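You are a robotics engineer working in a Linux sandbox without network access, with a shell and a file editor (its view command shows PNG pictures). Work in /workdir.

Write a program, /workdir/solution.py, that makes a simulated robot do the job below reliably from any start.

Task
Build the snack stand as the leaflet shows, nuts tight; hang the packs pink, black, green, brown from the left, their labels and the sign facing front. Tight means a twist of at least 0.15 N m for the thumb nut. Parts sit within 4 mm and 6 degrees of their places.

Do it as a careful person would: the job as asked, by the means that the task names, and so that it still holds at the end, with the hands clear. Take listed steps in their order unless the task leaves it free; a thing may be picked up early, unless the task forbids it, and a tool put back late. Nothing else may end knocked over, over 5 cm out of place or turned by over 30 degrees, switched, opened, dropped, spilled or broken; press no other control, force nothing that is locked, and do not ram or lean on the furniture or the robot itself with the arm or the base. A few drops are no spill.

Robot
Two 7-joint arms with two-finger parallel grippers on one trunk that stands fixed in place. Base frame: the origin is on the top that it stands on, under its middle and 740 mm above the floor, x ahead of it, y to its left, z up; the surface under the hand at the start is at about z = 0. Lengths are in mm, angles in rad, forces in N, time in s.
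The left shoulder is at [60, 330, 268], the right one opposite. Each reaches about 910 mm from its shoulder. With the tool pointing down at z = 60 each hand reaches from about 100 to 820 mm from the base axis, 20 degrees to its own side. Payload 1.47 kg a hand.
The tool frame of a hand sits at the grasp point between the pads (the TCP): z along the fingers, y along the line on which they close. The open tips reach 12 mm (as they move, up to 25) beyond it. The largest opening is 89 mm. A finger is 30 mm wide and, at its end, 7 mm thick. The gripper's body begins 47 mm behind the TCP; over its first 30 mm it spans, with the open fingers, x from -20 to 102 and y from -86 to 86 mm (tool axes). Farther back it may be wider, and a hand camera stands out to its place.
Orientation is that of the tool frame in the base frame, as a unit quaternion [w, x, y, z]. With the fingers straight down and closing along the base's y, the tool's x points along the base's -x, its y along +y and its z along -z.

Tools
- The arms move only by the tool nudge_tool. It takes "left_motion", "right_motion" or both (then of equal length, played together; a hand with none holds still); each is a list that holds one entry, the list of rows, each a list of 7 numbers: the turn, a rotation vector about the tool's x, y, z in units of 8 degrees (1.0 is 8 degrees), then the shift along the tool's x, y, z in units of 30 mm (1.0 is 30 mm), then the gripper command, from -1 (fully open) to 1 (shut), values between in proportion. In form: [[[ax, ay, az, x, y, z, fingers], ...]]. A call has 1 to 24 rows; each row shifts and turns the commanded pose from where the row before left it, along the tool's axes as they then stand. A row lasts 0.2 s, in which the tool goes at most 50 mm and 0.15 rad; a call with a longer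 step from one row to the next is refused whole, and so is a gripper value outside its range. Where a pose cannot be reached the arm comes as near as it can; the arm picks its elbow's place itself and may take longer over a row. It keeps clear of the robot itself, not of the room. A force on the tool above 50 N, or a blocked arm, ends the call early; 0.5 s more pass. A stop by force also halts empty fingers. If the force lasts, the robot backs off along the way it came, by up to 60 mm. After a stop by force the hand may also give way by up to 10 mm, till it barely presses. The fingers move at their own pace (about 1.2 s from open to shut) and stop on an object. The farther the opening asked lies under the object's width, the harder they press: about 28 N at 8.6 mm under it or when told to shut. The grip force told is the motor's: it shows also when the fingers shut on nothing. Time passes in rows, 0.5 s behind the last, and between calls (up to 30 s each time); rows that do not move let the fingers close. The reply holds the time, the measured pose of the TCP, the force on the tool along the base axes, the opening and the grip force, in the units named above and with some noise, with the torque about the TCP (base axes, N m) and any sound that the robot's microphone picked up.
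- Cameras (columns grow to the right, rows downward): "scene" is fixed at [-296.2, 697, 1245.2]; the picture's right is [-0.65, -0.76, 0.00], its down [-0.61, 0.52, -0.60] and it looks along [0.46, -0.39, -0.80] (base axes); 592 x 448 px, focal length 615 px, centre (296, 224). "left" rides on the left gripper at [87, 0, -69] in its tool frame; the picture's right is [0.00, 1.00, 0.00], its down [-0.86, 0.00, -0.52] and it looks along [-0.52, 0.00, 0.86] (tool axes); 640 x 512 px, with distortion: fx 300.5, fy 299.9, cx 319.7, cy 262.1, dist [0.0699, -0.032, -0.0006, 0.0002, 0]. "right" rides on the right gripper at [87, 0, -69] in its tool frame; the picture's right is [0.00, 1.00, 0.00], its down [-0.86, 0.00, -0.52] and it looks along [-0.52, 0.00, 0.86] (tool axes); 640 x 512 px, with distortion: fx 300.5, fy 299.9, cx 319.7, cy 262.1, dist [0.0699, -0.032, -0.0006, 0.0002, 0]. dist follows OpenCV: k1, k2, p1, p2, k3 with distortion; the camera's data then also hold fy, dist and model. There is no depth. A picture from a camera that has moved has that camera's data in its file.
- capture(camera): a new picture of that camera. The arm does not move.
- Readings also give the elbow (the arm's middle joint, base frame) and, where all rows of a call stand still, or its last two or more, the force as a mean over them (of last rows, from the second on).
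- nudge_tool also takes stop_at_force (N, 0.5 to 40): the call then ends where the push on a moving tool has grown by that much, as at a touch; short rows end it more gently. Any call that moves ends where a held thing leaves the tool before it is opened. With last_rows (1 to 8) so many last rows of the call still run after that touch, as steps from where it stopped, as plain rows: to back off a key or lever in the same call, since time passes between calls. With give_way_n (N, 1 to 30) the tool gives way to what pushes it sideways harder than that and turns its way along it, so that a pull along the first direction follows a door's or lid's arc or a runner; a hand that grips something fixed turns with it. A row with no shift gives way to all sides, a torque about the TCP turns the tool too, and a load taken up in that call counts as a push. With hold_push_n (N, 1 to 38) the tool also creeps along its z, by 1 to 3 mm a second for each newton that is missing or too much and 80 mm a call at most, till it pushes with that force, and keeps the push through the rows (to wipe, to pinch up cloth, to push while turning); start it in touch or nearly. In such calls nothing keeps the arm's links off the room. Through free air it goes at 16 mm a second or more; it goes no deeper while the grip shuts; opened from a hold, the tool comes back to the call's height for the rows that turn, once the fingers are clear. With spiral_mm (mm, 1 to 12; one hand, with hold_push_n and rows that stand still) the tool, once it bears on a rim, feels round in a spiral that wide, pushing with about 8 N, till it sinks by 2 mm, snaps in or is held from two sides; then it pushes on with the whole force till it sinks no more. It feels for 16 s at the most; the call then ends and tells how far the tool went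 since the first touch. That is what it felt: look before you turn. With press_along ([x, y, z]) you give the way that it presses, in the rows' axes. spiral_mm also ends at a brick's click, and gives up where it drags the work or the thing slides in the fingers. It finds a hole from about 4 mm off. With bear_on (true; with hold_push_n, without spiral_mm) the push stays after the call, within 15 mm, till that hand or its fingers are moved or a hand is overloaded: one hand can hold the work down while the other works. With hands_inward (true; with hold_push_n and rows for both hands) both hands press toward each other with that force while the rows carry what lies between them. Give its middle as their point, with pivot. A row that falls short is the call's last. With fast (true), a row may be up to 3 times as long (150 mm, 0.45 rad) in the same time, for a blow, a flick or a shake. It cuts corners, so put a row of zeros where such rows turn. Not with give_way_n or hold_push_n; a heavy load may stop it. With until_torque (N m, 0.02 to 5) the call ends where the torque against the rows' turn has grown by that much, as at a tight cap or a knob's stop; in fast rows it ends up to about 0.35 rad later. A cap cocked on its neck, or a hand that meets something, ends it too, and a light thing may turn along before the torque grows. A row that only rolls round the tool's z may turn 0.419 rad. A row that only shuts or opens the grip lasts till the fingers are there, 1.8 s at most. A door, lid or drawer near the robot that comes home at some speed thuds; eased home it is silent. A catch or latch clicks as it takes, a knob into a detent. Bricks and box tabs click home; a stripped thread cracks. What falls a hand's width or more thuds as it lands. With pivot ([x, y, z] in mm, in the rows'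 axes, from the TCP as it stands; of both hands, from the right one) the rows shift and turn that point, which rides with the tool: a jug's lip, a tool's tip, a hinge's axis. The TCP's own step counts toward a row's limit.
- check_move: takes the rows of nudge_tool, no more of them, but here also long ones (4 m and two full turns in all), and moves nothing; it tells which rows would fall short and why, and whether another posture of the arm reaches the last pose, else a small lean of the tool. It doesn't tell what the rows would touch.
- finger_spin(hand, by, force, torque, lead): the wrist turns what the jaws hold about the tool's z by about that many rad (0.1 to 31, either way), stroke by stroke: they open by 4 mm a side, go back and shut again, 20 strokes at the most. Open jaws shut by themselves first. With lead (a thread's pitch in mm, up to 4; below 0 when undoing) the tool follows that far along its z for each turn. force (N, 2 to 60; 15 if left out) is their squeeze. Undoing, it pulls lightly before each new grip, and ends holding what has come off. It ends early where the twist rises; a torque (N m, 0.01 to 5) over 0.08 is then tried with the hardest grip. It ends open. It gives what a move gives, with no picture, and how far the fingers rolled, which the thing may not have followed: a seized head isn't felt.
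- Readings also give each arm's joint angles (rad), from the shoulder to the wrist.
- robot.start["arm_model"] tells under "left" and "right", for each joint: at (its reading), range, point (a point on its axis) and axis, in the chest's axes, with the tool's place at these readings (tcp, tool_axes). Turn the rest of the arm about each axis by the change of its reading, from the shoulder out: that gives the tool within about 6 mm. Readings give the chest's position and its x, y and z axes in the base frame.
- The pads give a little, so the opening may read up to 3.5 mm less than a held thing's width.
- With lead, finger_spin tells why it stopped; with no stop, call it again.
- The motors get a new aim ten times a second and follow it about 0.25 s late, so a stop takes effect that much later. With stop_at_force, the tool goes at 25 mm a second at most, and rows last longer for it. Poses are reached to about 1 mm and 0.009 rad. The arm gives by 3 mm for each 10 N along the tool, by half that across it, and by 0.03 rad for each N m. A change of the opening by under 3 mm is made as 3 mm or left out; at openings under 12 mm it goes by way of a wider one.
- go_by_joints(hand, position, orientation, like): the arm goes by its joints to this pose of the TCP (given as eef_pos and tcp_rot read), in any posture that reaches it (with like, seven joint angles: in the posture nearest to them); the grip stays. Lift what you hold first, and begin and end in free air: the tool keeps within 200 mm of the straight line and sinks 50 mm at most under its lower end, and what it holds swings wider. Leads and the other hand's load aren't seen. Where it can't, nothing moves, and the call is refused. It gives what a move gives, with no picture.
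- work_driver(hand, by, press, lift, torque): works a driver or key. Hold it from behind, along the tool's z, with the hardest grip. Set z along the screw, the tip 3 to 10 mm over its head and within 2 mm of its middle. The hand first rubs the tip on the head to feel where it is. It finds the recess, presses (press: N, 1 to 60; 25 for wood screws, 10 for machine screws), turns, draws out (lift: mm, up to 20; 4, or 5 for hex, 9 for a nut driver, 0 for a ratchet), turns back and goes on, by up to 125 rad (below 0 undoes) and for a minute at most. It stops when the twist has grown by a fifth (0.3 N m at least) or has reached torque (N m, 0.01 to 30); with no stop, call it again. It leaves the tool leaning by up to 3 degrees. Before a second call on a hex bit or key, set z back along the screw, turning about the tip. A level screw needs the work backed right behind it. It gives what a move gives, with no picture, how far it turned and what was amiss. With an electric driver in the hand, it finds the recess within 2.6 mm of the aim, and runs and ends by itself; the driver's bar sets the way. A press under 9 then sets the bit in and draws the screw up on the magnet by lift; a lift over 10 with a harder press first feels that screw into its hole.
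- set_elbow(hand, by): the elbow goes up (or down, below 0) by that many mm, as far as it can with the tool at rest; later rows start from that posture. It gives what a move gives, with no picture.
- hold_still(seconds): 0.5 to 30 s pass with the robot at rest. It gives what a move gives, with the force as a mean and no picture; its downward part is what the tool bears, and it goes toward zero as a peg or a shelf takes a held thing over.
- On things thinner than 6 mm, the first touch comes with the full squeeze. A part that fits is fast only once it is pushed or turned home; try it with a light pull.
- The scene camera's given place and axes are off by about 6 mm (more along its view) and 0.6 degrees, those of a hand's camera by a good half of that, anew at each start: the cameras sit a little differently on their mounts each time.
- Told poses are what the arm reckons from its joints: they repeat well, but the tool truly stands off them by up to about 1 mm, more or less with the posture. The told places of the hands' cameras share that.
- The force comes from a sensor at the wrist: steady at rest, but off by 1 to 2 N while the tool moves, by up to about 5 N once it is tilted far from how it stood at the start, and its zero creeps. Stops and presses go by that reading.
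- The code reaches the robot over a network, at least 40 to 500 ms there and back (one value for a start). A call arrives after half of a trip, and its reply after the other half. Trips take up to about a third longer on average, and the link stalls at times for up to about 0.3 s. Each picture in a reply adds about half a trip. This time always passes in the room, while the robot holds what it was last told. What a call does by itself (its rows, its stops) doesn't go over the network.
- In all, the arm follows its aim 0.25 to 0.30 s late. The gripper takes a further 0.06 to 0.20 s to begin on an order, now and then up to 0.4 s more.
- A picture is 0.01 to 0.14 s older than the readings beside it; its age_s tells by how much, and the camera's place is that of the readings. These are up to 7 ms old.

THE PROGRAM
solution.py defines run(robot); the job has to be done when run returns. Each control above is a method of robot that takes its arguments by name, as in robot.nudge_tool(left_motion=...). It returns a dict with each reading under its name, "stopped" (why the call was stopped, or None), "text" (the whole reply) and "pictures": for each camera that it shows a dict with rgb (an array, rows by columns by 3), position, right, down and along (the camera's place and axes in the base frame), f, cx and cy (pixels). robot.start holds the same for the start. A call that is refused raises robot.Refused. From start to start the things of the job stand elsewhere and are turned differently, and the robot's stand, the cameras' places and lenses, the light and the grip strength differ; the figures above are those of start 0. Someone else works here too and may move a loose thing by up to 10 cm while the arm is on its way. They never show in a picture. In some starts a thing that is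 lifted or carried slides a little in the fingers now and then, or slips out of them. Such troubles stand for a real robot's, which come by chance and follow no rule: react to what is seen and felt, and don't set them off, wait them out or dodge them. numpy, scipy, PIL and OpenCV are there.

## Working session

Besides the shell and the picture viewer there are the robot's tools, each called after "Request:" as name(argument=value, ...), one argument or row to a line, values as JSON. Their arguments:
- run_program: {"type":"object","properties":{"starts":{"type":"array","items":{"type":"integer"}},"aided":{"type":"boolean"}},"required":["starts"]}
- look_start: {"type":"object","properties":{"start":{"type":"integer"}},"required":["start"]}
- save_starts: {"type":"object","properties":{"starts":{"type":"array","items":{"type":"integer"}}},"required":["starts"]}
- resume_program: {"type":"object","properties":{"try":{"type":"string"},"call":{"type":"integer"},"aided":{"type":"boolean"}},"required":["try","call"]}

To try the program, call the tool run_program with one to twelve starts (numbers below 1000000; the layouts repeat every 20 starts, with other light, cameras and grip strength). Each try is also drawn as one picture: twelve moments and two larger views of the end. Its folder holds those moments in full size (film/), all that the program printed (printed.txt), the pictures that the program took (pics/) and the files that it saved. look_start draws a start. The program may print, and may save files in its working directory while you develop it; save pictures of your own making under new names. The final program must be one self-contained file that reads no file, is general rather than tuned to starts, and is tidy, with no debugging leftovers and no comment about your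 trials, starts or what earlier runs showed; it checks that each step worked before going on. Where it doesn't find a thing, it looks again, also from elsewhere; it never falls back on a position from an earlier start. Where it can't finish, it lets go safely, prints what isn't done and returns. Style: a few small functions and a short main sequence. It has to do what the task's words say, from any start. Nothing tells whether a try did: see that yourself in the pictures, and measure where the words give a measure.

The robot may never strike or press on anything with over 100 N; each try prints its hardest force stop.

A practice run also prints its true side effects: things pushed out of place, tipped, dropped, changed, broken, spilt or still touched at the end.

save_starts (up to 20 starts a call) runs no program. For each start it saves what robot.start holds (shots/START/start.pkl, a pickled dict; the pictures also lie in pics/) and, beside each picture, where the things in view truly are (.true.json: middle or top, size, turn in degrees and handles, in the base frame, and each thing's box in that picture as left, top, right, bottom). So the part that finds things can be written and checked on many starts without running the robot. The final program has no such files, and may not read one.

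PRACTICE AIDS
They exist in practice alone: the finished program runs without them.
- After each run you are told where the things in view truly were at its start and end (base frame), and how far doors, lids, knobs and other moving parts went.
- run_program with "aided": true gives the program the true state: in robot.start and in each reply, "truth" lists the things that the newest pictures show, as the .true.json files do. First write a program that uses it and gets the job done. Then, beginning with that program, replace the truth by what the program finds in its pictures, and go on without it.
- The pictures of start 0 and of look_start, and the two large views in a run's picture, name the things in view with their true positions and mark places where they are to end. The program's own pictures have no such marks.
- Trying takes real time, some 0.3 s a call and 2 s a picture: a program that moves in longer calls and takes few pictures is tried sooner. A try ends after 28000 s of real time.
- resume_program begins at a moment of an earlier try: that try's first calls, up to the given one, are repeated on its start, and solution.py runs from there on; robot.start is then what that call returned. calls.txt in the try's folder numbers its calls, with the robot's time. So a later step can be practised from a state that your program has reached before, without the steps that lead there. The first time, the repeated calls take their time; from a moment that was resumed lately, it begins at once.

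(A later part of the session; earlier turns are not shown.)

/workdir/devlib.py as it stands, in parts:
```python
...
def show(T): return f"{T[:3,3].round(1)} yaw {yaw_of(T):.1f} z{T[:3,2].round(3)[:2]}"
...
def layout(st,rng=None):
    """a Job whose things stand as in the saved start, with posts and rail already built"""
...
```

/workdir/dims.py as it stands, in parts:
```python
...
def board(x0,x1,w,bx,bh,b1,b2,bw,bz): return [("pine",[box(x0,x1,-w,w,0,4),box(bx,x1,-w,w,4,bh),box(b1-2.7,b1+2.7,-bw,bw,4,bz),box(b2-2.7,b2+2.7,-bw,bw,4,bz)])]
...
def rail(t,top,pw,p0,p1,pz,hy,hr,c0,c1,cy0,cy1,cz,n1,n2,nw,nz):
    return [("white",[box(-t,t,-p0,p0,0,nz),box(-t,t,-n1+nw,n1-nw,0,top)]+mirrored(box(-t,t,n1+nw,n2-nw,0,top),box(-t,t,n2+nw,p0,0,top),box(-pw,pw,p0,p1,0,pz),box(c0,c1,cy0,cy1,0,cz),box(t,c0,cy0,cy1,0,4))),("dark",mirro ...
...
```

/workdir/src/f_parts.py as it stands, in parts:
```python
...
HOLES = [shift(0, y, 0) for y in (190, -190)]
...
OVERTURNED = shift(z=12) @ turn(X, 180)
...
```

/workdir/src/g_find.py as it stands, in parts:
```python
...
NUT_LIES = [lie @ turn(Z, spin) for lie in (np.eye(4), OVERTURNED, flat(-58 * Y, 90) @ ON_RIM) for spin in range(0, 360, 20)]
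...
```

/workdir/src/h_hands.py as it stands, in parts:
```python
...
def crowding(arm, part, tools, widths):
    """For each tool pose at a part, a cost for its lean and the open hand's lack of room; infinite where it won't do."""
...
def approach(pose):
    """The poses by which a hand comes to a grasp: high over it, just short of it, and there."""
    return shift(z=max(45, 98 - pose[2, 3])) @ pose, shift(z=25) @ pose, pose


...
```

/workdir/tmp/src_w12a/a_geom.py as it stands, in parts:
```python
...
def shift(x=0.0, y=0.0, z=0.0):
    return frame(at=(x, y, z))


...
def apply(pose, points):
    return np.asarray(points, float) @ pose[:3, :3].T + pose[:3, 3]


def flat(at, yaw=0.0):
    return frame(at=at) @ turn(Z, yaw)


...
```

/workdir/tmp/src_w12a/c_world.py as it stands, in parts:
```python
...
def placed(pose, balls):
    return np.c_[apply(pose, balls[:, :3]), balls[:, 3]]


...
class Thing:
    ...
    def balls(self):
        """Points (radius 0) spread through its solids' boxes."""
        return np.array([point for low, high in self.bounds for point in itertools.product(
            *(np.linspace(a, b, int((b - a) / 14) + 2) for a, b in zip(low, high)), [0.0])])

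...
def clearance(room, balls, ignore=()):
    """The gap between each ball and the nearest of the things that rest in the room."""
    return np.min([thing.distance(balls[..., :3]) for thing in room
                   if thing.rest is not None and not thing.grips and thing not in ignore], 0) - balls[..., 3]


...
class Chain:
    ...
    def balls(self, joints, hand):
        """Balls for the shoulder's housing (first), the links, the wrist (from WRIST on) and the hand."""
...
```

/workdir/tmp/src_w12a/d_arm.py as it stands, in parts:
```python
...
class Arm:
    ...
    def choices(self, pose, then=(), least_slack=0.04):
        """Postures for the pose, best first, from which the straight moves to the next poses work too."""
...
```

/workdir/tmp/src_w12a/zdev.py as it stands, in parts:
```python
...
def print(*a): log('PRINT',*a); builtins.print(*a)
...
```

```bash
cd /workdir && cat devlib.py; cat src/a_geom.py; cat src/c_world.py
```

```text
import pickle,glob,sys,json,os,time
for f in sorted(glob.glob('/workdir/src/[a-y]_*.py')): exec(compile(open(f).read(),f,'exec'))
np.set_printoptions(precision=2,suppress=True,linewidth=170)
def load(f,mount=None):
    r=pickle.load(open(f,'rb')); s=r['side']; d=r['pictures'][s]
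    if d['rgb'] is None: d['rgb']=cv2.imread(f[:-4]+'.png')[...,::-1]
    p=Picture(d,r['reading'][s+'_eef_pos'],r['reading'][s+'_grip_width'],r.get('mount',MOUNT) if mount is None else mount); p.r=r; p.name=f; return p
def truth(st):
    th={}
    for c in ['scene','left','right']:
        for t in json.load(open(f'/workdir/shots/{st%20}/pics/000_{c}.true.json'))['things']: th[(t['name'],tuple(t['centre']))]=t
    return list(th.values())
SET=sorted(glob.glob('/workdir/runs/012_start*'))
def rtruth(run,name): return sorted([t for t in json.load(open(run+'/truth.json')) if name in t['name']],key=lambda t:t['centre'][1])
def surveypics(run,s):
    m=load(run+('/posts_0.pkl' if s=='l' else '/endr_0.pkl')).r['mount']
    return [load(f'{run}/{s}{k}.pkl',m) for k in range(3)]
def crop(p,at,half,sc,dots=(),img=None):
    c=p.pixels(np.array(at,float)); h=np.broadcast_to(half,2); M=np.array([[-sc,0,sc*(c[0]+h[0])],[0,-sc,sc*(c[1]+h[1])]])
    im=cv2.warpAffine(p.rgb if img is None else img,M,(int(2*h[0]*sc),int(2*h[1]*sc)),flags=cv2.INTER_CUBIC)
    for pts,col in dots:
        if len(pts):
            for u,v in p.pixels(pts)@M[:,:2].T+M[:,2]: cv2.circle(im,(int(u*4),int(v*4)),4,col,-1,cv2.LINE_AA,2)
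    return im
def sheet(ims,cols,out='/workdir/tmp/a.png'):
    h=max(i.shape[0] for i in ims); w=max(i.shape[1] for i in ims); W=np.zeros((h*((len(ims)+cols-1)//cols),w*cols,3),np.uint8)
    for k,i in enumerate(ims): W[k//cols*h:k//cols*h+i.shape[0],k%cols*w:k%cols*w+i.shape[1]]=i if i.ndim==3 else i[...,None]
    cv2.imwrite(out,W[...,::-1])
def over(p,thing,pose,at,half,sc,spacing=2.5):
    shape=thing if isinstance(thing,Thing) else Thing("x",thing)
    return crop(p,apply(pose,at),half,sc,[(apply(pose,pts),(0,255,255) if k%2==0 else (0,255,0)) for k,(paint,pts,n) in enumerate(visible_outline(shape,pose,p,spacing))])
def tpose(t,z=0): return flat((*t['centre'][:2],z),t['yaw']+90)
def show(T): return f"{T[:3,3].round(1)} yaw {yaw_of(T):.1f} z{T[:3,2].round(3)[:2]}"
def note(*a): pass
class _R: start=pickle.load(open('/workdir/shots/0/start.pkl','rb')); Refused=KeyError
def loadj(run,n,job=None):
    """picture number n of a run with the job's state at that time"""
    f=glob.glob(f'/workdir/runs/{run}/{n:03d}?.pkl')[0]; p=load(f); r=p.r; job=job or Job(_R)
    for t,(name,pose,g) in zip(job.room,r['things']): t.rest=pose; t.grips={}; t.g=g
    p.screens+=[(t,t.rest,t.solids) for t in job.room if t.rest is not None and t.shape[0][0]]+[(None,r['other'][0],finger_solids(r['other'][1]))]
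    p.here=frame(r['aim'][:3,:3],p.tool[:3,3]); p.job=job
    return p
def verbose():
    global note
    def note(*a): print('    *',*[show(x) if np.shape(x)==(4,4) else round(float(x),2) if isinstance(x,(float,np.floating)) else x for x in a])
WALL={0:-594,1:-638,2:-740,3:-633,4:-638,5:-585,6:-585,7:-586,8:-687,9:-587,10:-583,11:-635,12:-586,13:-576,14:-640,15:-584,16:-693,17:-643,18:-695,19:-542}
def layout(st,rng=None):
    """a Job whose things stand as in the saved start, with posts and rail already built"""
    class R: start=pickle.load(open(f'/workdir/shots/{st}/start.pkl','rb')); Refused=KeyError
    job=Job(R); T=truth(st); g=lambda n:[t for t in T if n in t['name']]
    job.base.rest=tpose(g('stand base')[0]); 
    ps=g('post'); job.board.rest=flat(np.mean([p['centre'] for p in ps],0)*(1,1,0),wrap(2*(ps[0]['yaw']+90))/2)
    job.sign.rest=tpose(g('stand sign')[0],5); job.clutter.rest=shift(z=58)
    job.leaflet.rest=flat((job.board.rest[0,3]+60,job.board.rest[1,3]+20,6))@turn(Y,30)
    for p,S in zip(job.posts,SOCKETS): p.rest=job.base.rest@S@shift(z=-30)
    job.rail.rest=job.base.rest@shift(22.5,0,178)
    for p,n in zip(job.packs,('pink','spiral','green','chocolate')):
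        if g(n): p.rest=tpose(g(n)[0],136.5); p.rest=flat(p.rest[:3,3],wrap(2*yaw_of(p.rest))/2)
    job.side_wall.rest=shift(y=WALL[st]+float(os.environ.get('WALL',25)))
    for p,t in zip(job.nuts,g('nut')): p.rest=flat(t['centre'])@shift(z=-6)
    for p,t in zip(job.hooks,g('hook')):
        z=t['centre'][2]; lie=np.eye(4) if t['tilt']<45 else turn(Y,90) if z>25 else turn(X,90*(1 if rng is None else rng.choice([-1,1])))
        for _ in range(20):
            yaw=t['yaw']+90 if rng is None or z in(26,27) else rng.uniform(0,360)
            p.rest=flat(t['centre'],yaw)@lie@shift(22,0,-15.3)
            if clearance([job.board]+job.hooks,placed(p.rest,p.balls())+(0,0,3,0),[p]).min()>-1: break
    for a in (job.left,job.right):
        side=np.sign(a.chain.points[0][1]); P=pointing((160,330*side,600),-120*side); q=a.chain.postures(P); q=q[np.abs(q[:,2]).argmin()]
        a.reading[a.side+'_joint angles']=q
    return job
def state(run,name):
    """the Job as it stood at a checkpoint of a run (offline)"""
    s=pickle.load(open(glob.glob(f'/workdir/runs/{run}*')[-1]+f'/state_{name}.pkl','rb'))
    class R: start={**_R.start,**s['reading']}; Refused=KeyError
    job=Job(R)
    for a in(job.left,job.right): a.aim,a.asked,a.mount=s['arms'][a.side]
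    for t,(rest,g) in zip(job.room,s['things']): t.rest=rest; t.grips={getattr(job,k):v for k,v in g.items()}
    for t,f in zip(job.room,s.get('fitted',())): t.fitted=f
    return job
"""Builds the snack stand: posts, rail, thumb nuts, hooks, packs and sign.

The hand cameras find each part by fitting its outline to the pictures. The arms travel by their joints through free
air and come to a part in straight moves that stop at a touch. Each step is checked, and done again after a mishap.
"""
import contextlib
import itertools

import cv2
import numpy as np
from numpy.linalg import inv
from scipy.optimize import least_squares
from scipy.spatial import ConvexHull
from scipy.spatial.distance import cdist
from scipy.spatial.transform import Rotation

X, Y, Z = np.eye(3)


# ---------------------------------------------------------------- poses (4 x 4, mm)

def frame(rot=np.eye(3), at=(0, 0, 0)):
    pose = np.eye(4)
    pose[:3, :3], pose[:3, 3] = rot, at
    return pose


def shift(x=0.0, y=0.0, z=0.0):
    return frame(at=(x, y, z))


def turn(axis, degrees):
    return frame(Rotation.from_rotvec(np.radians(degrees) * np.asarray(axis, float)).as_matrix())


def twist(six):
    """The pose for a shift (mm) and a rotation vector (degrees)."""
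    return frame(Rotation.from_rotvec(np.radians(six[3:6])).as_matrix(), six[:3])


def untwist(pose):
    return np.r_[pose[:3, 3], np.degrees(Rotation.from_matrix(pose[:3, :3]).as_rotvec())]


def apply(pose, points):
    return np.asarray(points, float) @ pose[:3, :3].T + pose[:3, 3]


def flat(at, yaw=0.0):
    return frame(at=at) @ turn(Z, yaw)


def yaw_of(pose):
    return np.degrees(np.arctan2(pose[1, 0], pose[0, 0]))


def unit(vector):
    return vector / np.maximum(np.linalg.norm(vector, axis=-1, keepdims=True), 1e-9)


def norm(vector):
    return np.linalg.norm(vector, axis=-1)


def wrap(degrees):
    return (degrees + 180) % 360 - 180


DOWN = turn(Y, 180)


def pointing(at, yaw=0.0, pitch=0.0, roll=0.0):
    """A tool pose. At 0, 0, 0 it points down, with its camera on the robot's side."""
    return flat(at, yaw) @ DOWN @ turn(Y, pitch) @ turn(X, roll)


# ---------------------------------------------------------------- solids and clearance

class Solid:
    """A convex body: its corners, the planes of its faces and its edges."""

    def __init__(self, corners):
        self.corners = np.array(corners, float)
        hull = ConvexHull(self.corners)
        planes, face = np.unique(hull.equations.round(4), axis=0, return_inverse=True)
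        pairs = [(i, j) for i, others in enumerate(hull.neighbors) for j in others if face[i] < face[j]]
        self.normals, self.offsets = planes[:, :3], planes[:, 3]
        self.edges = self.corners[[np.intersect1d(*hull.simplices[[i, j]]) for i, j in pairs]]
        self.edge_faces, self.middle = face[np.array(pairs)], self.corners.mean(0)
        self.radius = norm(self.corners - self.middle).max()

    def entry(self, eye, points):
        """How far along the way from the eye to each point the ray enters the body (1: at the point; inf: never)."""
        height, rate = self.normals @ eye + self.offsets, (points - eye) @ self.normals.T
        crossing = -height / np.where(np.abs(rate) < 1e-9, 1e-9, rate)
        enter, leave = np.where(rate < 0, crossing, 0).max(1), np.where(rate >= 0, crossing, np.inf).min(1)
        return np.where(enter < leave, enter, np.inf)

    def outline(self, eye, spacing):
        """Points about so far apart on the body's outline as the eye sees it, and the outward direction at each."""
        front = (self.normals @ eye + self.offsets > 0)[self.edge_faces]
        edges = self.edges[front[:, 0] != front[:, 1]]
        way = edges[:, 1] - edges[:, 0]
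        ends = np.r_[0, np.cumsum(norm(np.cross(way, unit(edges.mean(1) - eye))))]
        count = max(10, int(ends[-1] / spacing))
        index, part = np.divmod(np.interp((np.arange(count) + 0.5) * ends[-1] / count, ends, np.arange(len(ends))), 1)
        index = index.astype(int)
        points = edges[index, 0] + way[index] * part[:, None]
        outward = unit(np.cross(way[index], points - eye))
        return points, outward * np.sign(((points - self.middle) * outward).sum(1, keepdims=True))


def box(x0, x1, y0, y1, z0, z1):
    return Solid(list(itertools.product((x0, x1), (y0, y1), (z0, z1))))


def rod(start, end, radius, sides=20):
    axis = unit(np.subtract(end, start))
    across = unit(np.cross(axis, X if abs(axis[0]) < 0.7 else Y))
    angles = np.linspace(0, 2 * np.pi, sides, endpoint=False)[:, None]
    ring = radius * (np.cos(angles) * across + np.sin(angles) * np.cross(axis, across))
    return Solid(np.vstack([ring + start, ring + end]))


def lid(solid):
    """The top of a box."""
    low, high = solid.corners.min(0), solid.corners.max(0)
    return box(low[0], high[0], low[1], high[1], high[2], high[2] + 0.1)


def disc(x, y, z, radius):
    return rod((x, y, z - 0.1), (x, y, z), radius)


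def joined(*solids):
    return Solid(np.vstack([solid.corners for solid in solids]))


def mirrored(*solids, flip=(1, -1, 1)):
    return [*solids] + [Solid(solid.corners * flip) for solid in solids]


def finger_solids(opening):
    """The fingers, their links and the gripper's body, in the tool frame."""
    gap, tip = opening / 2, tip_reach(opening)
    root = box(-15, 15, gap + 3, gap + 20, tip - 52, tip - 39)
    return [box(-38, 38, -60, 60, -150, -66)] + mirrored(
        box(-16, 16, gap, gap + 7, tip - 39, tip), box(-11, 11, gap + 7, gap + 13.5, tip - 50, tip - 13),
        joined(root, box(-15, 15, gap + 12, gap + 34, tip - 69, tip - 55)), joined(root, box(-15, 15, 12, 44, -90, -70)))


def hand_balls(opening):
    """The gripper and its camera as balls (x, y, z, radius) in the tool frame."""
    gap, tip = opening / 2, tip_reach(opening)
    swing = np.arcsin((gap - 8.9) / 55)
    side = [(x, gap + y, tip - z, 1.0) for x in (-15, -7.5, 0, 7.5, 15) for y in (1, 6) for z in (1, 7, 14, 24, 37)]
    side += [(x, gap + 9.5, tip - z, 4.0) for x in (-7, 7) for z in (16, 26, 36)]
    side += [(x, gap + y, tip - z, 9.0) for x in (-8, 8) for y, z in ((12, 46), (19, 54), (26, 62))]
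    side += [(0, 35 + length * np.sin(swing + lead), length * np.cos(swing + lead) - 92, 7.0)
             for length, lead in ((51, 0.2), (51, 0.42), (39, 0.42))]
    side += [(x, y, -59, 13.0) for x in (-9, 21) for y in (14, 40)]
    side += [(5, 25, -85, 30.0), (2, 18, -120, 38.0), (93, 4, -80, 21.0), (-44, 10, -92, 17.0), (-44, 10, -110, 17.0)]
    middle = [(0, 0, -150, 46.0), (68, 0, -100, 12.0), (50, 0, -115, 12.0)]
    return np.array(side + [(x, -y, z, r) for x, y, z, r in side] + middle)


def placed(pose, balls):
    return np.c_[apply(pose, balls[:, :3]), balls[:, 3]]


def solids_of(shape):
    return [solid for _, solids in shape for solid in solids]


class Thing:
    """Something in the room: its shape (paints with their solids) and where it rests, or else how hands hold it."""

    def __init__(self, name, shape, pose=None):
        self.name, self.shape, self.rest, self.grips, self.fitted = name, shape, pose, {}, False
        self.solids = solids_of(shape)
        self.bounds = np.array([(solid.corners.min(0), solid.corners.max(0)) for solid in self.solids])

    @property
    def pose(self):
        return next((arm.aim @ grip for arm, grip in self.grips.items()), self.rest)

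    def balls(self):
        """Points (radius 0) spread through its solids' boxes."""
        return np.array([point for low, high in self.bounds for point in itertools.product(
            *(np.linspace(a, b, int((b - a) / 14) + 2) for a, b in zip(low, high)), [0.0])])

    def distance(self, points, reach=110.0):
        """How far the points lie from its solids' boxes, up to the reach."""
        local = (self.pose[:3, :3].T @ (points.reshape(-1, 3) - self.pose[:3, 3]).T).astype(np.float32)
        low, high = self.bounds.astype(np.float32).transpose(1, 2, 0)[..., None]
        near = ((local > low.min(1) - reach) & (local < high.max(1) + reach)).all(0)
        local, gaps = np.compress(near, local, 1)[:, None], np.full(len(near), reach)
        outside = np.maximum(low - local, local - high)
        gaps[near] = (np.sqrt((np.maximum(outside, 0) ** 2).sum(0)) + np.minimum(outside.max(0), 0)).min(0)
        return gaps.reshape(points.shape[:-1])


def clearance(room, balls, ignore=()):
    """The gap between each ball and the nearest of the things that rest in the room."""
    return np.min([thing.distance(balls[..., :3]) for thing in room
                   if thing.rest is not None and not thing.grips and thing not in ignore], 0) - balls[..., 3]


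def apart(sets, balls):
    """The least gap between each of some sets of balls and the other balls."""
    gaps = (cdist(sets[..., :3].reshape(-1, 3), balls[:, :3]) - balls[:, 3]).min(1)
    return (gaps.reshape(len(sets), -1) - sets[..., 3]).min(1)


# ---------------------------------------------------------------- arm kinematics

WRIST = 12


def stages(start, end, step, angle=7.0):
    """How many steps of at most so many mm and degrees lead from start to end."""
    change = untwist(inv(start) @ end)
    return int(max(1, np.ceil(norm(change[:3]) / step), np.ceil(norm(change[3:]) / angle)))


def between(start, end, count):
    """So many poses along the straight way from start (left out) to end."""
    spin, way = untwist(inv(start) @ end)[3:], end[:3, 3] - start[:3, 3]
    return [frame(at=way * k / count) @ start @ twist(np.r_[0, 0, 0, spin * k / count]) for k in range(1, count + 1)]


class Chain:
    """The joints of one arm. All methods work on many postures at once."""

    def __init__(self, model, chest):
        self.zero, self.limits = np.array(model["at"]), np.array(model["range"])
        self.limits[3] += (0.8, -0.06)  # a stretched or a fully folded elbow would swing out sideways
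        self.points, self.axes = apply(chest, model["point"]), unit(np.array(model["axis"]) @ chest[:3, :3].T)
        left, _, right = np.linalg.svd(np.array(model["tool_axes"]).T)
        self.tool = chest @ frame(left @ right, model["tcp"])
        self.column = np.array([(*self.points[0][:2], z, 84 if z < 100 else 77) for z in range(0, 271, 30)])

    def forward(self, joints):
        """The tool's poses and the joints' points and axes."""
        rot, at, points, axes = np.tile(np.eye(3), (len(joints), 1, 1)), np.zeros((len(joints), 3)), [], []
        for point, axis, angles in zip(self.points, self.axes, (joints - self.zero).T[..., None, None]):
            points.append(rot @ point + at)
            axes.append(rot @ axis)
            cross = np.cross(np.eye(3), axis)
            rot = rot @ (np.eye(3) + np.sin(angles) * cross + (1 - np.cos(angles)) * (cross @ cross))
            at = points[-1] - rot @ point
        poses = np.tile(np.eye(4), (len(joints), 1, 1))
        poses[:, :3, :3], poses[:, :3, 3] = rot, at
        return poses @ self.tool, np.stack(points, 1), np.stack(axes, 1)

    def solve(self, pose, joints, steps=8, weights=np.ones(7)):
        """The postures nearest to these that reach the pose, and which of them got there."""
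        joints = np.array(joints, float)
        for _ in range(steps):
            tools, points, axes = self.forward(joints)
            error = np.c_[(pose[:3, 3] - tools[:, :3, 3]) / 300,
                          Rotation.from_matrix(pose[:3, :3] @ tools[:, :3, :3].transpose(0, 2, 1)).as_rotvec()]
            if np.abs(error).max() < 2e-3:
                break
            slope = np.concatenate([np.cross(axes, tools[:, None, :3, 3] - points) / 300, axes], 2) * weights[:, None]
            change = (slope @ np.linalg.solve(slope.transpose(0, 2, 1) @ slope + 1e-3 * np.eye(6), error[..., None]))
            joints += change[..., 0] * weights / np.maximum(1, np.abs(change).max(1) / 0.5)
        return joints, np.abs(error).max(1) < 4e-3

    def slack(self, joints):
        return np.minimum(joints - self.limits[:, 0], self.limits[:, 1] - joints).min(-1)

    def postures(self, pose):
        """Different postures for one pose, within the joints' ranges."""
        way = pose[:3, 3] - 150 * pose[:3, 2] - self.points[0]
        heading = np.arctan2(way[1], way[0]) * np.sign(self.axes[0, 2])
        seeds = [(heading + swing, -0.3, -swing, 2.1, wrist, 1.3, 0)
                 for swing in (0, -0.25, 0.25, -0.5, 0.5, -0.8, 0.8, -1.1, 1.1) for wrist in (0, -1.2, 1.2)]
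        joints, reached = self.solve(pose, seeds, 30, np.array([0.15, 1, 1, 1, 1, 1, 1]))
        joints[:, ::2] = np.radians(wrap(np.degrees(joints[:, ::2])))
        joints = joints[reached & (self.slack(joints) > 0.03) & (np.abs(joints[:, 4]) < 2.2) & (joints[:, 5] > 0)]
        return joints[np.unique(np.round(joints / 0.15), axis=0, return_index=True)[1]]

    def balls(self, joints, hand):
        """Balls for the shoulder's housing (first), the links, the wrist (from WRIST on) and the hand."""
        tools, points, axes = self.forward(joints)
        shoulder, top, elbow, wrist, flange = (points[:, k] for k in (1, 2, 3, 4, 6))
        root = wrist + axes[:, 4] * ((elbow - wrist) * axes[:, 4]).sum(1, keepdims=True)
        outward = np.sign(self.points[0, 1]) * axes
        links = [(shoulder - 75 * outward[:, 1], 58)]
        links += [(shoulder + (top - shoulder) * part, 58) for part in (0.35, 0.65, 0.9)]
        links += [(elbow, 68), (elbow + 65 * outward[:, 3], 56)]
        links += [((elbow + root) / 2 + (wrist - root) * 0.17 + 88 * outward[:, 3], 42)]
        links += [(root + (wrist - root) * part + aside * outward[:, joint], radius) for part, joint, aside, radius in (
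            (0.32, 3, 72, 48), (0.31, 3, 0, 52), (0.55, 3, 0, 46), (0.76, 5, 35, 44), (0.97, 5, 52, 42))]
        links += [(wrist, 58), (flange - 80 * tools[:, :3, 2], 50), (flange - 30 * tools[:, :3, 2], 44)]
        arm = np.stack([np.c_[centre, np.full(len(joints), radius)] for centre, radius in links], 1)
        centres = np.einsum("nij,kj->nki", tools[:, :3, :3], hand[:, :3]) + tools[:, None, :3, 3]
        return np.concatenate([arm, np.dstack([centres, np.tile(hand[:, 3], (len(joints), 1))])], 1)
```

```bash
cd /workdir && cat > tmp/c12.py <<'E'
from devlib import *
for st in map(int,sys.argv[1:]):
    job=layout(st); job.clutter.rest=shift(z=58)
    for p in job.posts+[job.rail]: p.fitted=True
    nut=job.nuts[0]; hole=HOLES[0]
    nut.rest=flat(apply(job.rail.rest@hole,(0,0,8)))@OVERTURNED; nut.fitted=True
    print(st,'board',show(job.board.rest))
    small = job.nuts + job.hooks + [job.walls]
    stops = [job.board.rest @ shift(z=30) @ lie for lie in NUT_LIES]
    print('clear',[round(clearance(small, placed(stop, nut.balls()), [nut]).min(),1) for stop in stops[::18]])
    lying=[s for s in stops if s[1,2]>0.8]; print(len(lying), [s[:3,2].round(2) for s in stops[::18]])
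    costs, widths, grasps = map(np.array, zip(*nut.grasps))
    arm=job.left
    ex=range(len(grasps)-72,len(grasps))
    c=crowding(arm,nut,nut.rest@grasps[list(ex)],widths[list(ex)])
    for k,cc in zip(ex,c):
        if np.isfinite(cc):
            ends=crowding(arm,nut,np.array(lying)@grasps[k],[widths[k]]*len(lying)) if lying else []
            t=nut.rest@grasps[k]; high,*rest=approach(t)
            out=[]
            for j in np.flatnonzero(np.isfinite(ends)):
                g=lying[j]@grasps[k]; h2,*r2=approach(g); out.append((g[:3,2].round(2),g[:3,0].round(1),len(arm.choices(h2,r2,0.06))))
            print(k,round(cc,1),t[:3,2].round(2),t[:3,0].round(1),len(arm.choices(high,rest,0.06)),out)
E
./py tmp/c12.py 0 2 5
```

```text
0 board [415.5 338.    0. ] yaw -3.0 z[0. 0.]
clear [np.float64(19.4), np.float64(19.4), np.float64(18.7)]
18 [array([0., 0., 1.]), array([-0., -0., -1.]), array([0.05, 1.  , 0.  ])]
9266 3.8 [ 0.35 -0.61 -0.71] [ 0.4 -0.6  0.7] 0 [(array([ 0.04,  0.71, -0.71]), array([-0. , -0.7, -0.7]), 11)]
9268 3.8 [-0.12  0.7  -0.71] [ 0.1 -0.7 -0.7] 11 [(array([ 0.04,  0.71, -0.71]), array([0. , 0.7, 0.7]), 21)]
9270 3.8 [ 0.12 -0.7  -0.71] [ 0.1 -0.7  0.7] 11 [(array([ 0.04,  0.71, -0.71]), array([-0. , -0.7, -0.7]), 11)]
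9274 3.8 [-0.12 -0.7  -0.71] [-0.1 -0.7  0.7] 23 [(array([ 0.04,  0.71, -0.71]), array([-0. , -0.7, -0.7]), 11)]
9278 4.3 [-0.35 -0.61 -0.71] [-0.4 -0.6  0.7] 17 [(array([ 0.04,  0.71, -0.71]), array([-0. , -0.7, -0.7]), 11)]
9300 3.8 [ 0.35 -0.61 -0.71] [-0.4  0.6 -0.7] 0 [(array([ 0.04,  0.71, -0.71]), array([0. , 0.7, 0.7]), 21)]
9304 3.8 [ 0.12 -0.7  -0.71] [-0.1  0.7 -0.7] 6 [(array([ 0.04,  0.71, -0.71]), array([0. , 0.7, 0.7]), 21)]
9306 3.7 [-0.12  0.7  -0.71] [-0.1  0.7  0.7] 17 [(array([ 0.04,  0.71, -0.71]), array([-0. , -0.7, -0.7]), 11)]
9308 3.8 [-0.12 -0.7  -0.71] [ 0.1  0.7 -0.7] 11 [(array([ 0.04,  0.71, -0.71]), array([0. , 0.7, 0.7]), 21)]
9310 3.8 [ 0.12  0.7  -0.71] [0.1 0.7 0.7] 19 [(array([ 0.04,  0.71, -0.71]), array([-0. , -0.7, -0.7]), 11)]
9312 4.3 [-0.35 -0.61 -0.71] [ 0.4  0.6 -0.7] 13 [(array([ 0.04,  0.71, -0.71]), array([0. , 0.7, 0.7]), 21)]
2 board [462. 175.   0.] yaw 0.0 z[0. 0.]
clear [np.float64(29.8), np.float64(29.9), np.float64(10.9)]
18 [array([0., 0., 1.]), array([ 0., -0., -1.]), array([0., 1., 0.])]
9264 3.8 [-0.35  0.61 -0.71] [ 0.4 -0.6 -0.7] 9 []
9266 3.8 [ 0.35 -0.61 -0.71] [ 0.4 -0.6  0.7] 15 []
9270 3.8 [ 0.12 -0.7  -0.71] [ 0.1 -0.7  0.7] 22 []
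9274 3.8 [-0.12 -0.7  -0.71] [-0.1 -0.7  0.7] 23 []
9278 4.3 [-0.35 -0.61 -0.71] [-0.4 -0.6  0.7] 20 []
9300 3.8 [ 0.35 -0.61 -0.71] [-0.4  0.6 -0.7] 8 []
9302 3.8 [-0.35  0.61 -0.71] [-0.4  0.6  0.7] 10 []
9304 3.8 [ 0.12 -0.7  -0.71] [-0.1  0.7 -0.7] 13 []
9306 3.7 [-0.12  0.7  -0.71] [-0.1  0.7  0.7] 15 []
9308 3.8 [-0.12 -0.7  -0.71] [ 0.1  0.7 -0.7] 13 []
9312 4.3 [-0.35 -0.61 -0.71] [ 0.4  0.6 -0.7] 14 []
5 board [412. 325.   0.] yaw 0.0 z[0. 0.]
clear [np.float64(29.8), np.float64(29.9), np.float64(30.0)]
18 [array([0., 0., 1.]), array([ 0., -0., -1.]), array([0., 1., 0.])]
9264 3.8 [-0.35  0.61 -0.71] [ 0.4 -0.6 -0.7] 10 []
9266 3.8 [ 0.35 -0.61 -0.71] [ 0.4 -0.6  0.7] 0 []
9270 3.8 [ 0.12 -0.7  -0.71] [ 0.1 -0.7  0.7] 0 []
9274 3.8 [-0.12 -0.7  -0.71] [-0.1 -0.7  0.7] 15 []
9278 4.3 [-0.35 -0.61 -0.71] [-0.4 -0.6  0.7] 21 []
9300 3.8 [ 0.35 -0.61 -0.71] [-0.4  0.6 -0.7] 0 []
9302 3.8 [-0.35  0.61 -0.71] [-0.4  0.6  0.7] 15 []
9304 3.8 [ 0.12 -0.7  -0.71] [-0.1  0.7 -0.7] 0 []
9306 3.7 [-0.12  0.7  -0.71] [-0.1  0.7  0.7] 18 []
9308 3.8 [-0.12 -0.7  -0.71] [ 0.1  0.7 -0.7] 9 []
9312 4.3 [-0.35 -0.61 -0.71] [ 0.4  0.6 -0.7] 11 []
```

```bash
cd /workdir && cat src/d_arm.py; sed -n 90,210p src/i_job.py
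```

```text
# ---------------------------------------------------------------- moving the arms

class Failed(Exception):
    """A step did not work out."""


class Arm:
    """One arm with its gripper and its camera."""

    def __init__(self, robot, side, reading, room):
        self.robot, self.side, self.reading, self.room = robot, side, reading, room
        self.chain = Chain(reading["arm_model"][side], frame(np.array(reading["chest axes"]).T, reading["chest position"]))
        self.aim, self.asked = self.pose, self.width
        self.mount, self.other, self.narrowest = MOUNT, None, -np.inf

    @property
    def pose(self):
        w, x, y, z = self.reading[self.side + "_tcp_rot"]
        return frame(Rotation.from_quat([x, y, z, w]).as_matrix(), self.reading[self.side + "_eef_pos"])

    @property
    def here(self):
        """The pose as measured in place and as asked in turn: the wrist's small error of turn outlasts straight moves."""
        return frame(self.aim[:3, :3], self.pose[:3, 3])

    @property
    def joints(self):
        return np.array(self.reading[self.side + "_joint angles"])

    @property
    def width(self):
        return self.reading[self.side + "_grip_width"]

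    @property
    def force(self):
        return np.array(self.reading[self.side + "_ft_force"])

    @property
    def torque(self):
        return np.array(self.reading[self.side + "_wrist_torque"])

    def call(self, control, **arguments):
        """Runs a control of the robot and tells why it stopped, if it did."""
        self.reading.update(getattr(self.robot, control)(**arguments))
        return self.reading["stopped"]

    def feel(self):
        """Notices when the hand has lost what it held."""
        if self.width < self.narrowest:
            self.narrowest = -np.inf
            for thing in (thing for thing in self.room if self in thing.grips):
                thing.rest = thing.pose
                del thing.grips[self]
            raise Failed(f"it slipped from the {self.side} hand")

    def capture(self):
        screens = [(thing, thing.pose, thing.solids) for thing in self.room if thing.pose is not None and thing.shape[0][0]]
        screens.append((None, self.other.pose, finger_solids(self.other.width)))
        data = self.robot.capture(camera=self.side)["pictures"][self.side]
        return Picture(data, self.pose[:3, 3], self.width, self.mount, screens)

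    def move(self, pose, step=30.0, **options):
        return move({self: pose}, step, **options)

    def grip(self, opening):
        play({self: [(self.aim, opening)]})

    def balls(self):
        """The hand and what it holds, in the tool frame."""
        return np.vstack([placed(thing.grips[self], thing.balls()) for thing in self.room if self in thing.grips]
                         + [hand_balls(self.width)])

    def gaps(self, joints):
        """The clearance of each posture to the room, the other arm and the arm's own column and shoulder."""
        balls = self.chain.balls(joints, self.balls())
        other = self.other.chain.balls(self.other.joints[None], self.other.balls())[0]
        other = other[(other[:, 3] > 5) | (np.arange(len(other)) % 5 == 0)]
        housing = norm(balls[:, WRIST:, :3] - balls[:, :1, :3]) - balls[:, WRIST:, 3] - balls[:, :1, 3] - 16
        return np.min([clearance(self.room, balls[:, 1:]).min(1), housing.min(1), apart(balls[:, WRIST:], self.chain.column),
                       apart(balls, np.vstack([other + (0, 0, 0, 15), self.other.chain.column]))], 0)

    def choices(self, pose, then=(), least_slack=0.04):
        """Postures for the pose, best first, from which the straight moves to the next poses work too."""
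        start = joints = self.chain.postures(pose)
        if not len(start):
            return start
        good, slack = self.gaps(start) > 3, self.chain.slack(start)
        for before, after in zip((pose, *then), then):
            for point in between(before, after, stages(before, after, 30.0)):
                joints, reached = self.chain.solve(point, joints)
                slack, good = np.minimum(slack, self.chain.slack(joints)), good & reached
            good &= clearance(self.room, self.chain.balls(joints, np.zeros((0, 4)))[:, 1:]).min(1) > 3
        cost = (np.abs(start[:, 2]) + 0.3 * np.abs(start[:, 4]) + 0.25 * np.abs(start - self.joints).sum(1)
                + 8 * np.maximum(0, 0.3 - slack))
        order = np.argsort(cost)
        return start[order[(good & (slack > least_slack))[order]]]

    def is_clear(self, start, end, margin, upright):
        """Whether the straight way in joint space is free, and keeps the tool's lean where that is asked."""
        way = np.linspace(start, end, int(np.abs(end - start).max() / 0.05) + 3)
        tools = self.chain.forward(way)[0]
        leans = np.degrees(np.arccos(np.clip(-tools[:, 2, 2], -1, 1)))
        if upright and leans.max() > leans[[0, -1]].max() + 20:
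            return False
        from_ends = np.minimum(norm(tools[:, :3, 3] - tools[0, :3, 3]), norm(tools[:, :3, 3] - tools[-1, :3, 3]))
        needed = np.minimum(margin, self.gaps(way[[0, -1]]).min() - 1.5 + 0.15 * from_ends)
        return all((self.gaps(way[k::4]) >= needed[k::4]).all() for k in (2, 0, 1, 3) if k < len(way))

    def raised(self, joints):
        """Some free postures like this one with the hand higher."""
        pose, found = self.chain.forward(joints[None])[0][0], []
        for height in range(60, 301, 60):
            (joints,), (reached,) = self.chain.solve(shift(z=height) @ pose, [joints])
            if not reached or self.chain.slack(joints) < 0.02:
                break
            found += [joints] if self.gaps(joints[None])[0] > 5 else []
        return found

    def route(self, goal, margin, upright):
        """Postures that lead to the goal through free air, or None. Ways are grown from both ends till two of them meet."""
        def clear(start, end):
            return self.is_clear(start, end, margin, upright)

        outward = [[self.joints]] + [[self.joints, up] for up in self.raised(self.joints) if clear(self.joints, up)]
        inward = [[goal]] + [[up, goal] for up in self.raised(goal) if clear(up, goal)]
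        for i, j in sorted(np.ndindex(len(outward), len(inward)), key=sum):
            if clear(outward[i][-1], inward[j][0]):
                return outward[i][1:] + inward[j]
        dice = np.random.default_rng(0)
        for spread in np.linspace(0.2, 1, 200):
            first, last = (ways[dice.integers(len(ways))] for ways in (outward, inward))
            via = first[-1] + dice.uniform() * (last[0] - first[-1])
            pose = frame(at=dice.normal(0, 110 * spread, 3)) @ self.chain.forward(via[None])[0][0]
            (via,), (reached,) = self.chain.solve(pose, [via + dice.normal(0, 0.4 * spread, 7)])
            if reached and self.chain.slack(via) > 0.1 and self.gaps(via[None])[0] > margin:
                there, onward = clear(first[-1], via), clear(via, last[0])
                if there and onward:
                    return first[1:] + [via] + last
                outward += [first + [via]] * there
                inward += [[via] + last] * onward
        return None

    def swing(self, goal, pose=None):
        """Goes to a posture by the joints, in legs short enough for the robot to accept them."""
        start = self.joints
        tools, span = self.chain.forward(np.linspace(start, goal, 9))[0], np.abs(goal - start).max()
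        bulge = tools[:, :3, 3] - np.linspace(tools[0, :3, 3], tools[-1, :3, 3], 9)
        if pose is None and span < 0.03:
            return
        if norm(bulge).max() < 130 and tools[:, 2, 3].min() > tools[[0, -1], 2, 3].min() - 30:
            end = tools[-1] if pose is None else pose
            x, y, z, w = map(float, Rotation.from_matrix(end[:3, :3]).as_quat())
            try:
                stopped = self.call("go_by_joints", hand=self.side, position=end[:3, 3].tolist(),
                                    orientation=[w, x, y, z], like=goal.tolist())
            except self.robot.Refused:
                if span < 0.25:
                    raise
            else:
                self.aim = self.pose if stopped else end
                if stopped:
                    raise Failed(stopped)
                return self.feel()
        self.swing((start + goal) / 2)
        self.swing(goal, pose)

    def travel(self, pose, then=(), upright=False):
        """Goes to the pose through free air, in a posture that suits the moves after it. Tells whether it could."""
        for goal in self.choices(pose, then)[:5]:
            legs = self.route(goal, 15.0, upright)
            if legs:
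                try:
                    for leg in legs[:-1]:
                        self.swing(leg)
                    self.swing(goal, pose)
                    return True
                except self.robot.Refused:
                    continue
        return False


def nearest_on(way, pose):
    """The pose on a way of straight pieces that is nearest to this one."""
    found = []
    for start, end in zip(way, way[1:]):
        piece, got = (np.r_[other[:3, 3] - start[:3, 3], untwist(inv(start) @ other)[3:]] for other in (end, pose))
        piece *= np.clip(piece @ got / max(piece @ piece, 1e-6), 0 if found else -20, 1)
        found.append((norm(got - piece), frame(at=piece[:3]) @ start @ twist(np.r_[0, 0, 0, piece[3:]])))
    return min(found, key=lambda entry: entry[0])[1]


def play(motions, **options):
    """Plays each arm's (pose, opening) steps as rows, together. Tells why they stopped, where the options ask for a stop."""
    leader = next(iter(motions))
    for first in range(0, len(motions[leader]), 24):
        ways, rows = {}, {}
        for arm, steps in motions.items():
            poses, openings = zip(*steps[first:first + 24])
            ways[arm], arm.asked = (arm.aim, *poses), openings[-1]
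            changes = np.array([untwist(inv(before) @ after) for before, after in zip(ways[arm], poses)])
            fingers = 1 - np.array(openings) / 44.5
            rows[arm.side + "_motion"] = [np.c_[changes[:, 3:] / 8, changes[:, :3] / 30, fingers].tolist()]
        stopped = leader.call("nudge_tool", **rows, **options)
        for arm, way in ways.items():
            arm.aim = nearest_on(way, arm.pose) if stopped else way[-1]
            off = untwist(inv(arm.aim) @ arm.pose)
            if norm(off[:3]) > 2.5 + 0.5 * norm(arm.force) or norm(off[3:]) > 1.5 + 3 * norm(arm.torque):
                note("re-based", off)
                arm.aim = arm.pose
        for arm in ways:
            arm.feel()
        if stopped and not options:
            raise Failed(stopped)
        if stopped:
            return stopped
    return None


def move(goals, step=30.0, **options):
    """Moves hands straight to their goals, together."""
    count = max(stages(arm.aim, goal, step) for arm, goal in goals.items())
    return play({arm: [(pose, arm.asked) for pose in between(arm.aim, goal, count)] for arm, goal in goals.items()}, **options)


def viewing(target, distance, yaw, lean=0.0, above=15.0):
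    """The tool pose whose camera sees the target clear of the fingers, along a ray that leans so far from the plumb."""
    pose = pointing((0, 0, 0), yaw, 31.1 - above - lean)
    ray = flat((0, 0, 0), yaw)[:3, :3] @ (np.sin(np.radians(lean)), 0, -np.cos(np.radians(lean)))
    return frame(pose[:3, :3], np.asarray(target) - distance * ray - apply(pose, MOUNT[:3, 3]))
    pictures = search((job.base, job.board, job.rail, job.sign, job.leaflet), table_views(job))
    if lettering(job.sign, pictures) < 0.06 if sign is None else sign[:3, 0] @ job.sign.rest[:3, 0] < 0:
        job.sign.rest = job.sign.rest @ turn(Z, 180)
    if before is not None and norm((job.base.rest - before)[:3, 3]) > 5:
        for part in (part for part in job.parts if part.fitted):
            part.rest = job.base.rest @ inv(before) @ part.rest
    for post, stand in zip(job.posts, POST_STANDS):
        post.rest = post.rest if post.fitted else job.board.rest @ stand
    round_up(job, pictures)
    if not job.packs[-1].fitted:
        search(job.packs, tray_views(job, pictures[-3:]))
        park(job.right)
    job.clutter.rest = shift(z=58)


# ---------------------------------------------------------------- posts, rail and sign

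def set_post(job, post, place):
    arm, socket = job.left, Part("socket", SOCKET)
    socket.rest = job.base.rest @ place
    if not post.grips:
        post.check(look(arm, apply(post.rest, (0, 0, 170)), 200, 25, (-90, 0, 90)), (2, 2, 0.5, 1, 1, 0.1))
        goals = [flat(socket.rest[:3, 3] + 15 * Z, yaw) for yaw in sorted(range(-180, 180, 30), key=abs)]
        if not (plan := plan_grasp(arm, post, goals)):
            raise Failed("there is no room to grasp the post")
        grasp, width, post.goal = plan
        take(post, {arm: grasp}, width, 32, (1, 1, 0.3, 0.5, 0.5, 0.1))
        carry(post, shift(z=70) @ post.pose, 8)
    bring(post, [shift(z=30) @ post.goal @ turn(Z, yaw) for yaw in (0, -30, 30)], shift(z=-75))
    carry(post, shift(z=-30) @ post.pose, 5, stop_at_force=5)
    socket.check(regard(arm, post), (3, 3, 0.1, 0.1, 0.1, 0.1))
    goal = enter(post, dither(flat(socket.rest[:3, 3] - 7 * Z, yaw_of(post.pose)), 0.8, 0.8), 7)
    press_home(post, shift(z=-23) @ goal, 8)
    let_go(post, 30)
    verify(post, flat(socket.rest[:3, 3] - 30 * Z), [arm], (1, 1, 1, 0.5, 0.5, 0.1), (4, 4, 3, 3, 3, 9))


def lift_long(job, part, seat, height, width):
    """Takes the rail or the sign in both hands, the right way round, and holds it just behind and over its seat."""
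    sides = np.sign(seat[1, 1]) * np.array([1, -1])
    grasps = {arm: grasp_at((0, 95 * side, height), width, -90 * side) for arm, side in zip(job.arms, sides)}
    aside, slack = seat @ shift(32, 0, 34), (3, 3, 0.3, 0.03, 2, 1)
    if not part.grips:
        raised = shift(z=215 - part.rest[2, 3]) @ part.rest
        if part.rest[1, 1] * seat[1, 1] > 0:
            take(part, grasps, width, 14, slack, [inv(part.rest) @ pose for pose in (raised, aside)])
        else:
            take(part, {job.left: grasps[job.left]}, width, 14, slack, [inv(part.rest) @ raised])
        carry(part, shift(z=32) @ part.pose, 4)
        carry(part, shift(z=215 - part.pose[2, 3]) @ part.pose)
    if len(part.grips) == 1:
        free = next(arm for arm in job.arms if arm not in part.grips)
        park(free)
        meeting = shift(30, 0, 30) @ aside
        bring(part, [meeting], inv(meeting) @ seat)
        regard(free.other, part, [free.other.capture()] + look(free, part.middle, 300, 45, (0, 180, 30, -30, 150, -150), 1))
        park(free)
        carry(part, meeting)
        take(part, {free: grasps[free]}, width, 14, slack, [inv(meeting) @ seat])
    carry(part, shift(z=max(0, (aside - part.pose)[2, 3])) @ part.pose)
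    carry(part, aside)


def bridge(job, part, seat, half, depth, marks, step):
    """Lowers a long part by that depth into a seat at each of its ends, the left one first. Gives its pose there.

    For each hand, a mark is a part that shows where the seat is, the seat's point on it and how far that part may be off."""
    def spanning(left, right, at, side):
        along = unit(left - right) * facing
        back = unit(np.cross(along, Z))
        return frame(np.c_[back, along, np.cross(back, along)], at - side * facing * half * along)

    def near(point, x, y):
        return [pose[:3, 3] for pose in dither(frame(seat[:3, :3], point), x, y, 21)]

    facing, views, rims = np.sign(seat[1, 1]), regard_together(part), []
    for arm, (mark, point, slack) in zip(job.arms, marks):
        mark.check(views[arm], slack)
        rims.append(apply(mark.rest, point))
    for k, (arm, side) in enumerate(zip(job.arms, (1, -1))):
        end = (0, side * facing * half, 0)
        rims[k] = np.r_[(rims[k] + apply(actual(part), end) - apply(actual(part, arm), end))[:2], seat[2, 3] + depth]
    (left, right), inward = rims, 0 if step[1] else 3
    note("rims", left, right, norm(left - right))
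    slanted = [spanning(left, right + 9 * Z, end - 7 * Z, 1) @ shift(y=-inward * facing) for end in near(left, *step)]
    goal = enter(part, slanted, 7)
    left = apply(goal, (0, facing * half, -9))
    goal = enter(part, [spanning(left, end - 7 * Z, end - 7 * Z, -1) for end in near(right, step[0], 1.0)], 7)
    seat = flat(np.r_[goal[:2, 3], seat[2, 3]], yaw_of(goal))
    carry(part, shift(z=depth - 16) @ seat, 2, stop_at_force=8)
    press_home(part, seat, 8)
    return seat


def set_rail(job, rail):
    seat = job.base.rest @ shift(22.5, 0, 178)
    lift_long(job, rail, seat, 16.5, 5.8)
    posts = sorted(job.posts, key=lambda post: -post.rest[1, 3])
    marks = [(post, (0, 0, 193), (1.5, 1.5, 0.2, 0.7, 0.7, 0.1)) for post in posts]
    seat = bridge(job, rail, seat, 190, 21, marks, (1.2, 1.2))
    let_go(rail, 20)
    verify(rail, seat, job.arms, (2, 2, 2, 0.5, 2, 0.5), (4, 4, 3, 1, 6, 2))


def set_sign(job, sign):
    """Sets the sign in the clips, leaning on their backs. Once there it stays: the loose stand would come up with it."""
    seat = job.rail.rest @ SLOT
    if sign.grips or norm((sign.rest - seat)[:3, 3]) > 20:
        park(*(arm for arm in job.arms if not sign.grips))
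        lift_long(job, sign, seat, 72, 4)
        ends = [apply(SLOT, (0, 161 * side * np.sign(seat[1, 1]), 22)) for side in (1, -1)]
        seat = bridge(job, sign, seat, 161, 22, [(job.rail, end, STANDING) for end in ends], (0.6, 0))
        carry(sign, sign.pose @ turn(Y, 3), 2, stop_at_force=4)
        let_go(sign, 20)
    verify(sign, seat @ turn(Y, 1.5), job.arms, (0.2, 1, 0.2, 0.03, 2, 0.05), (4, 4, 3, 1, 6, 2))
```

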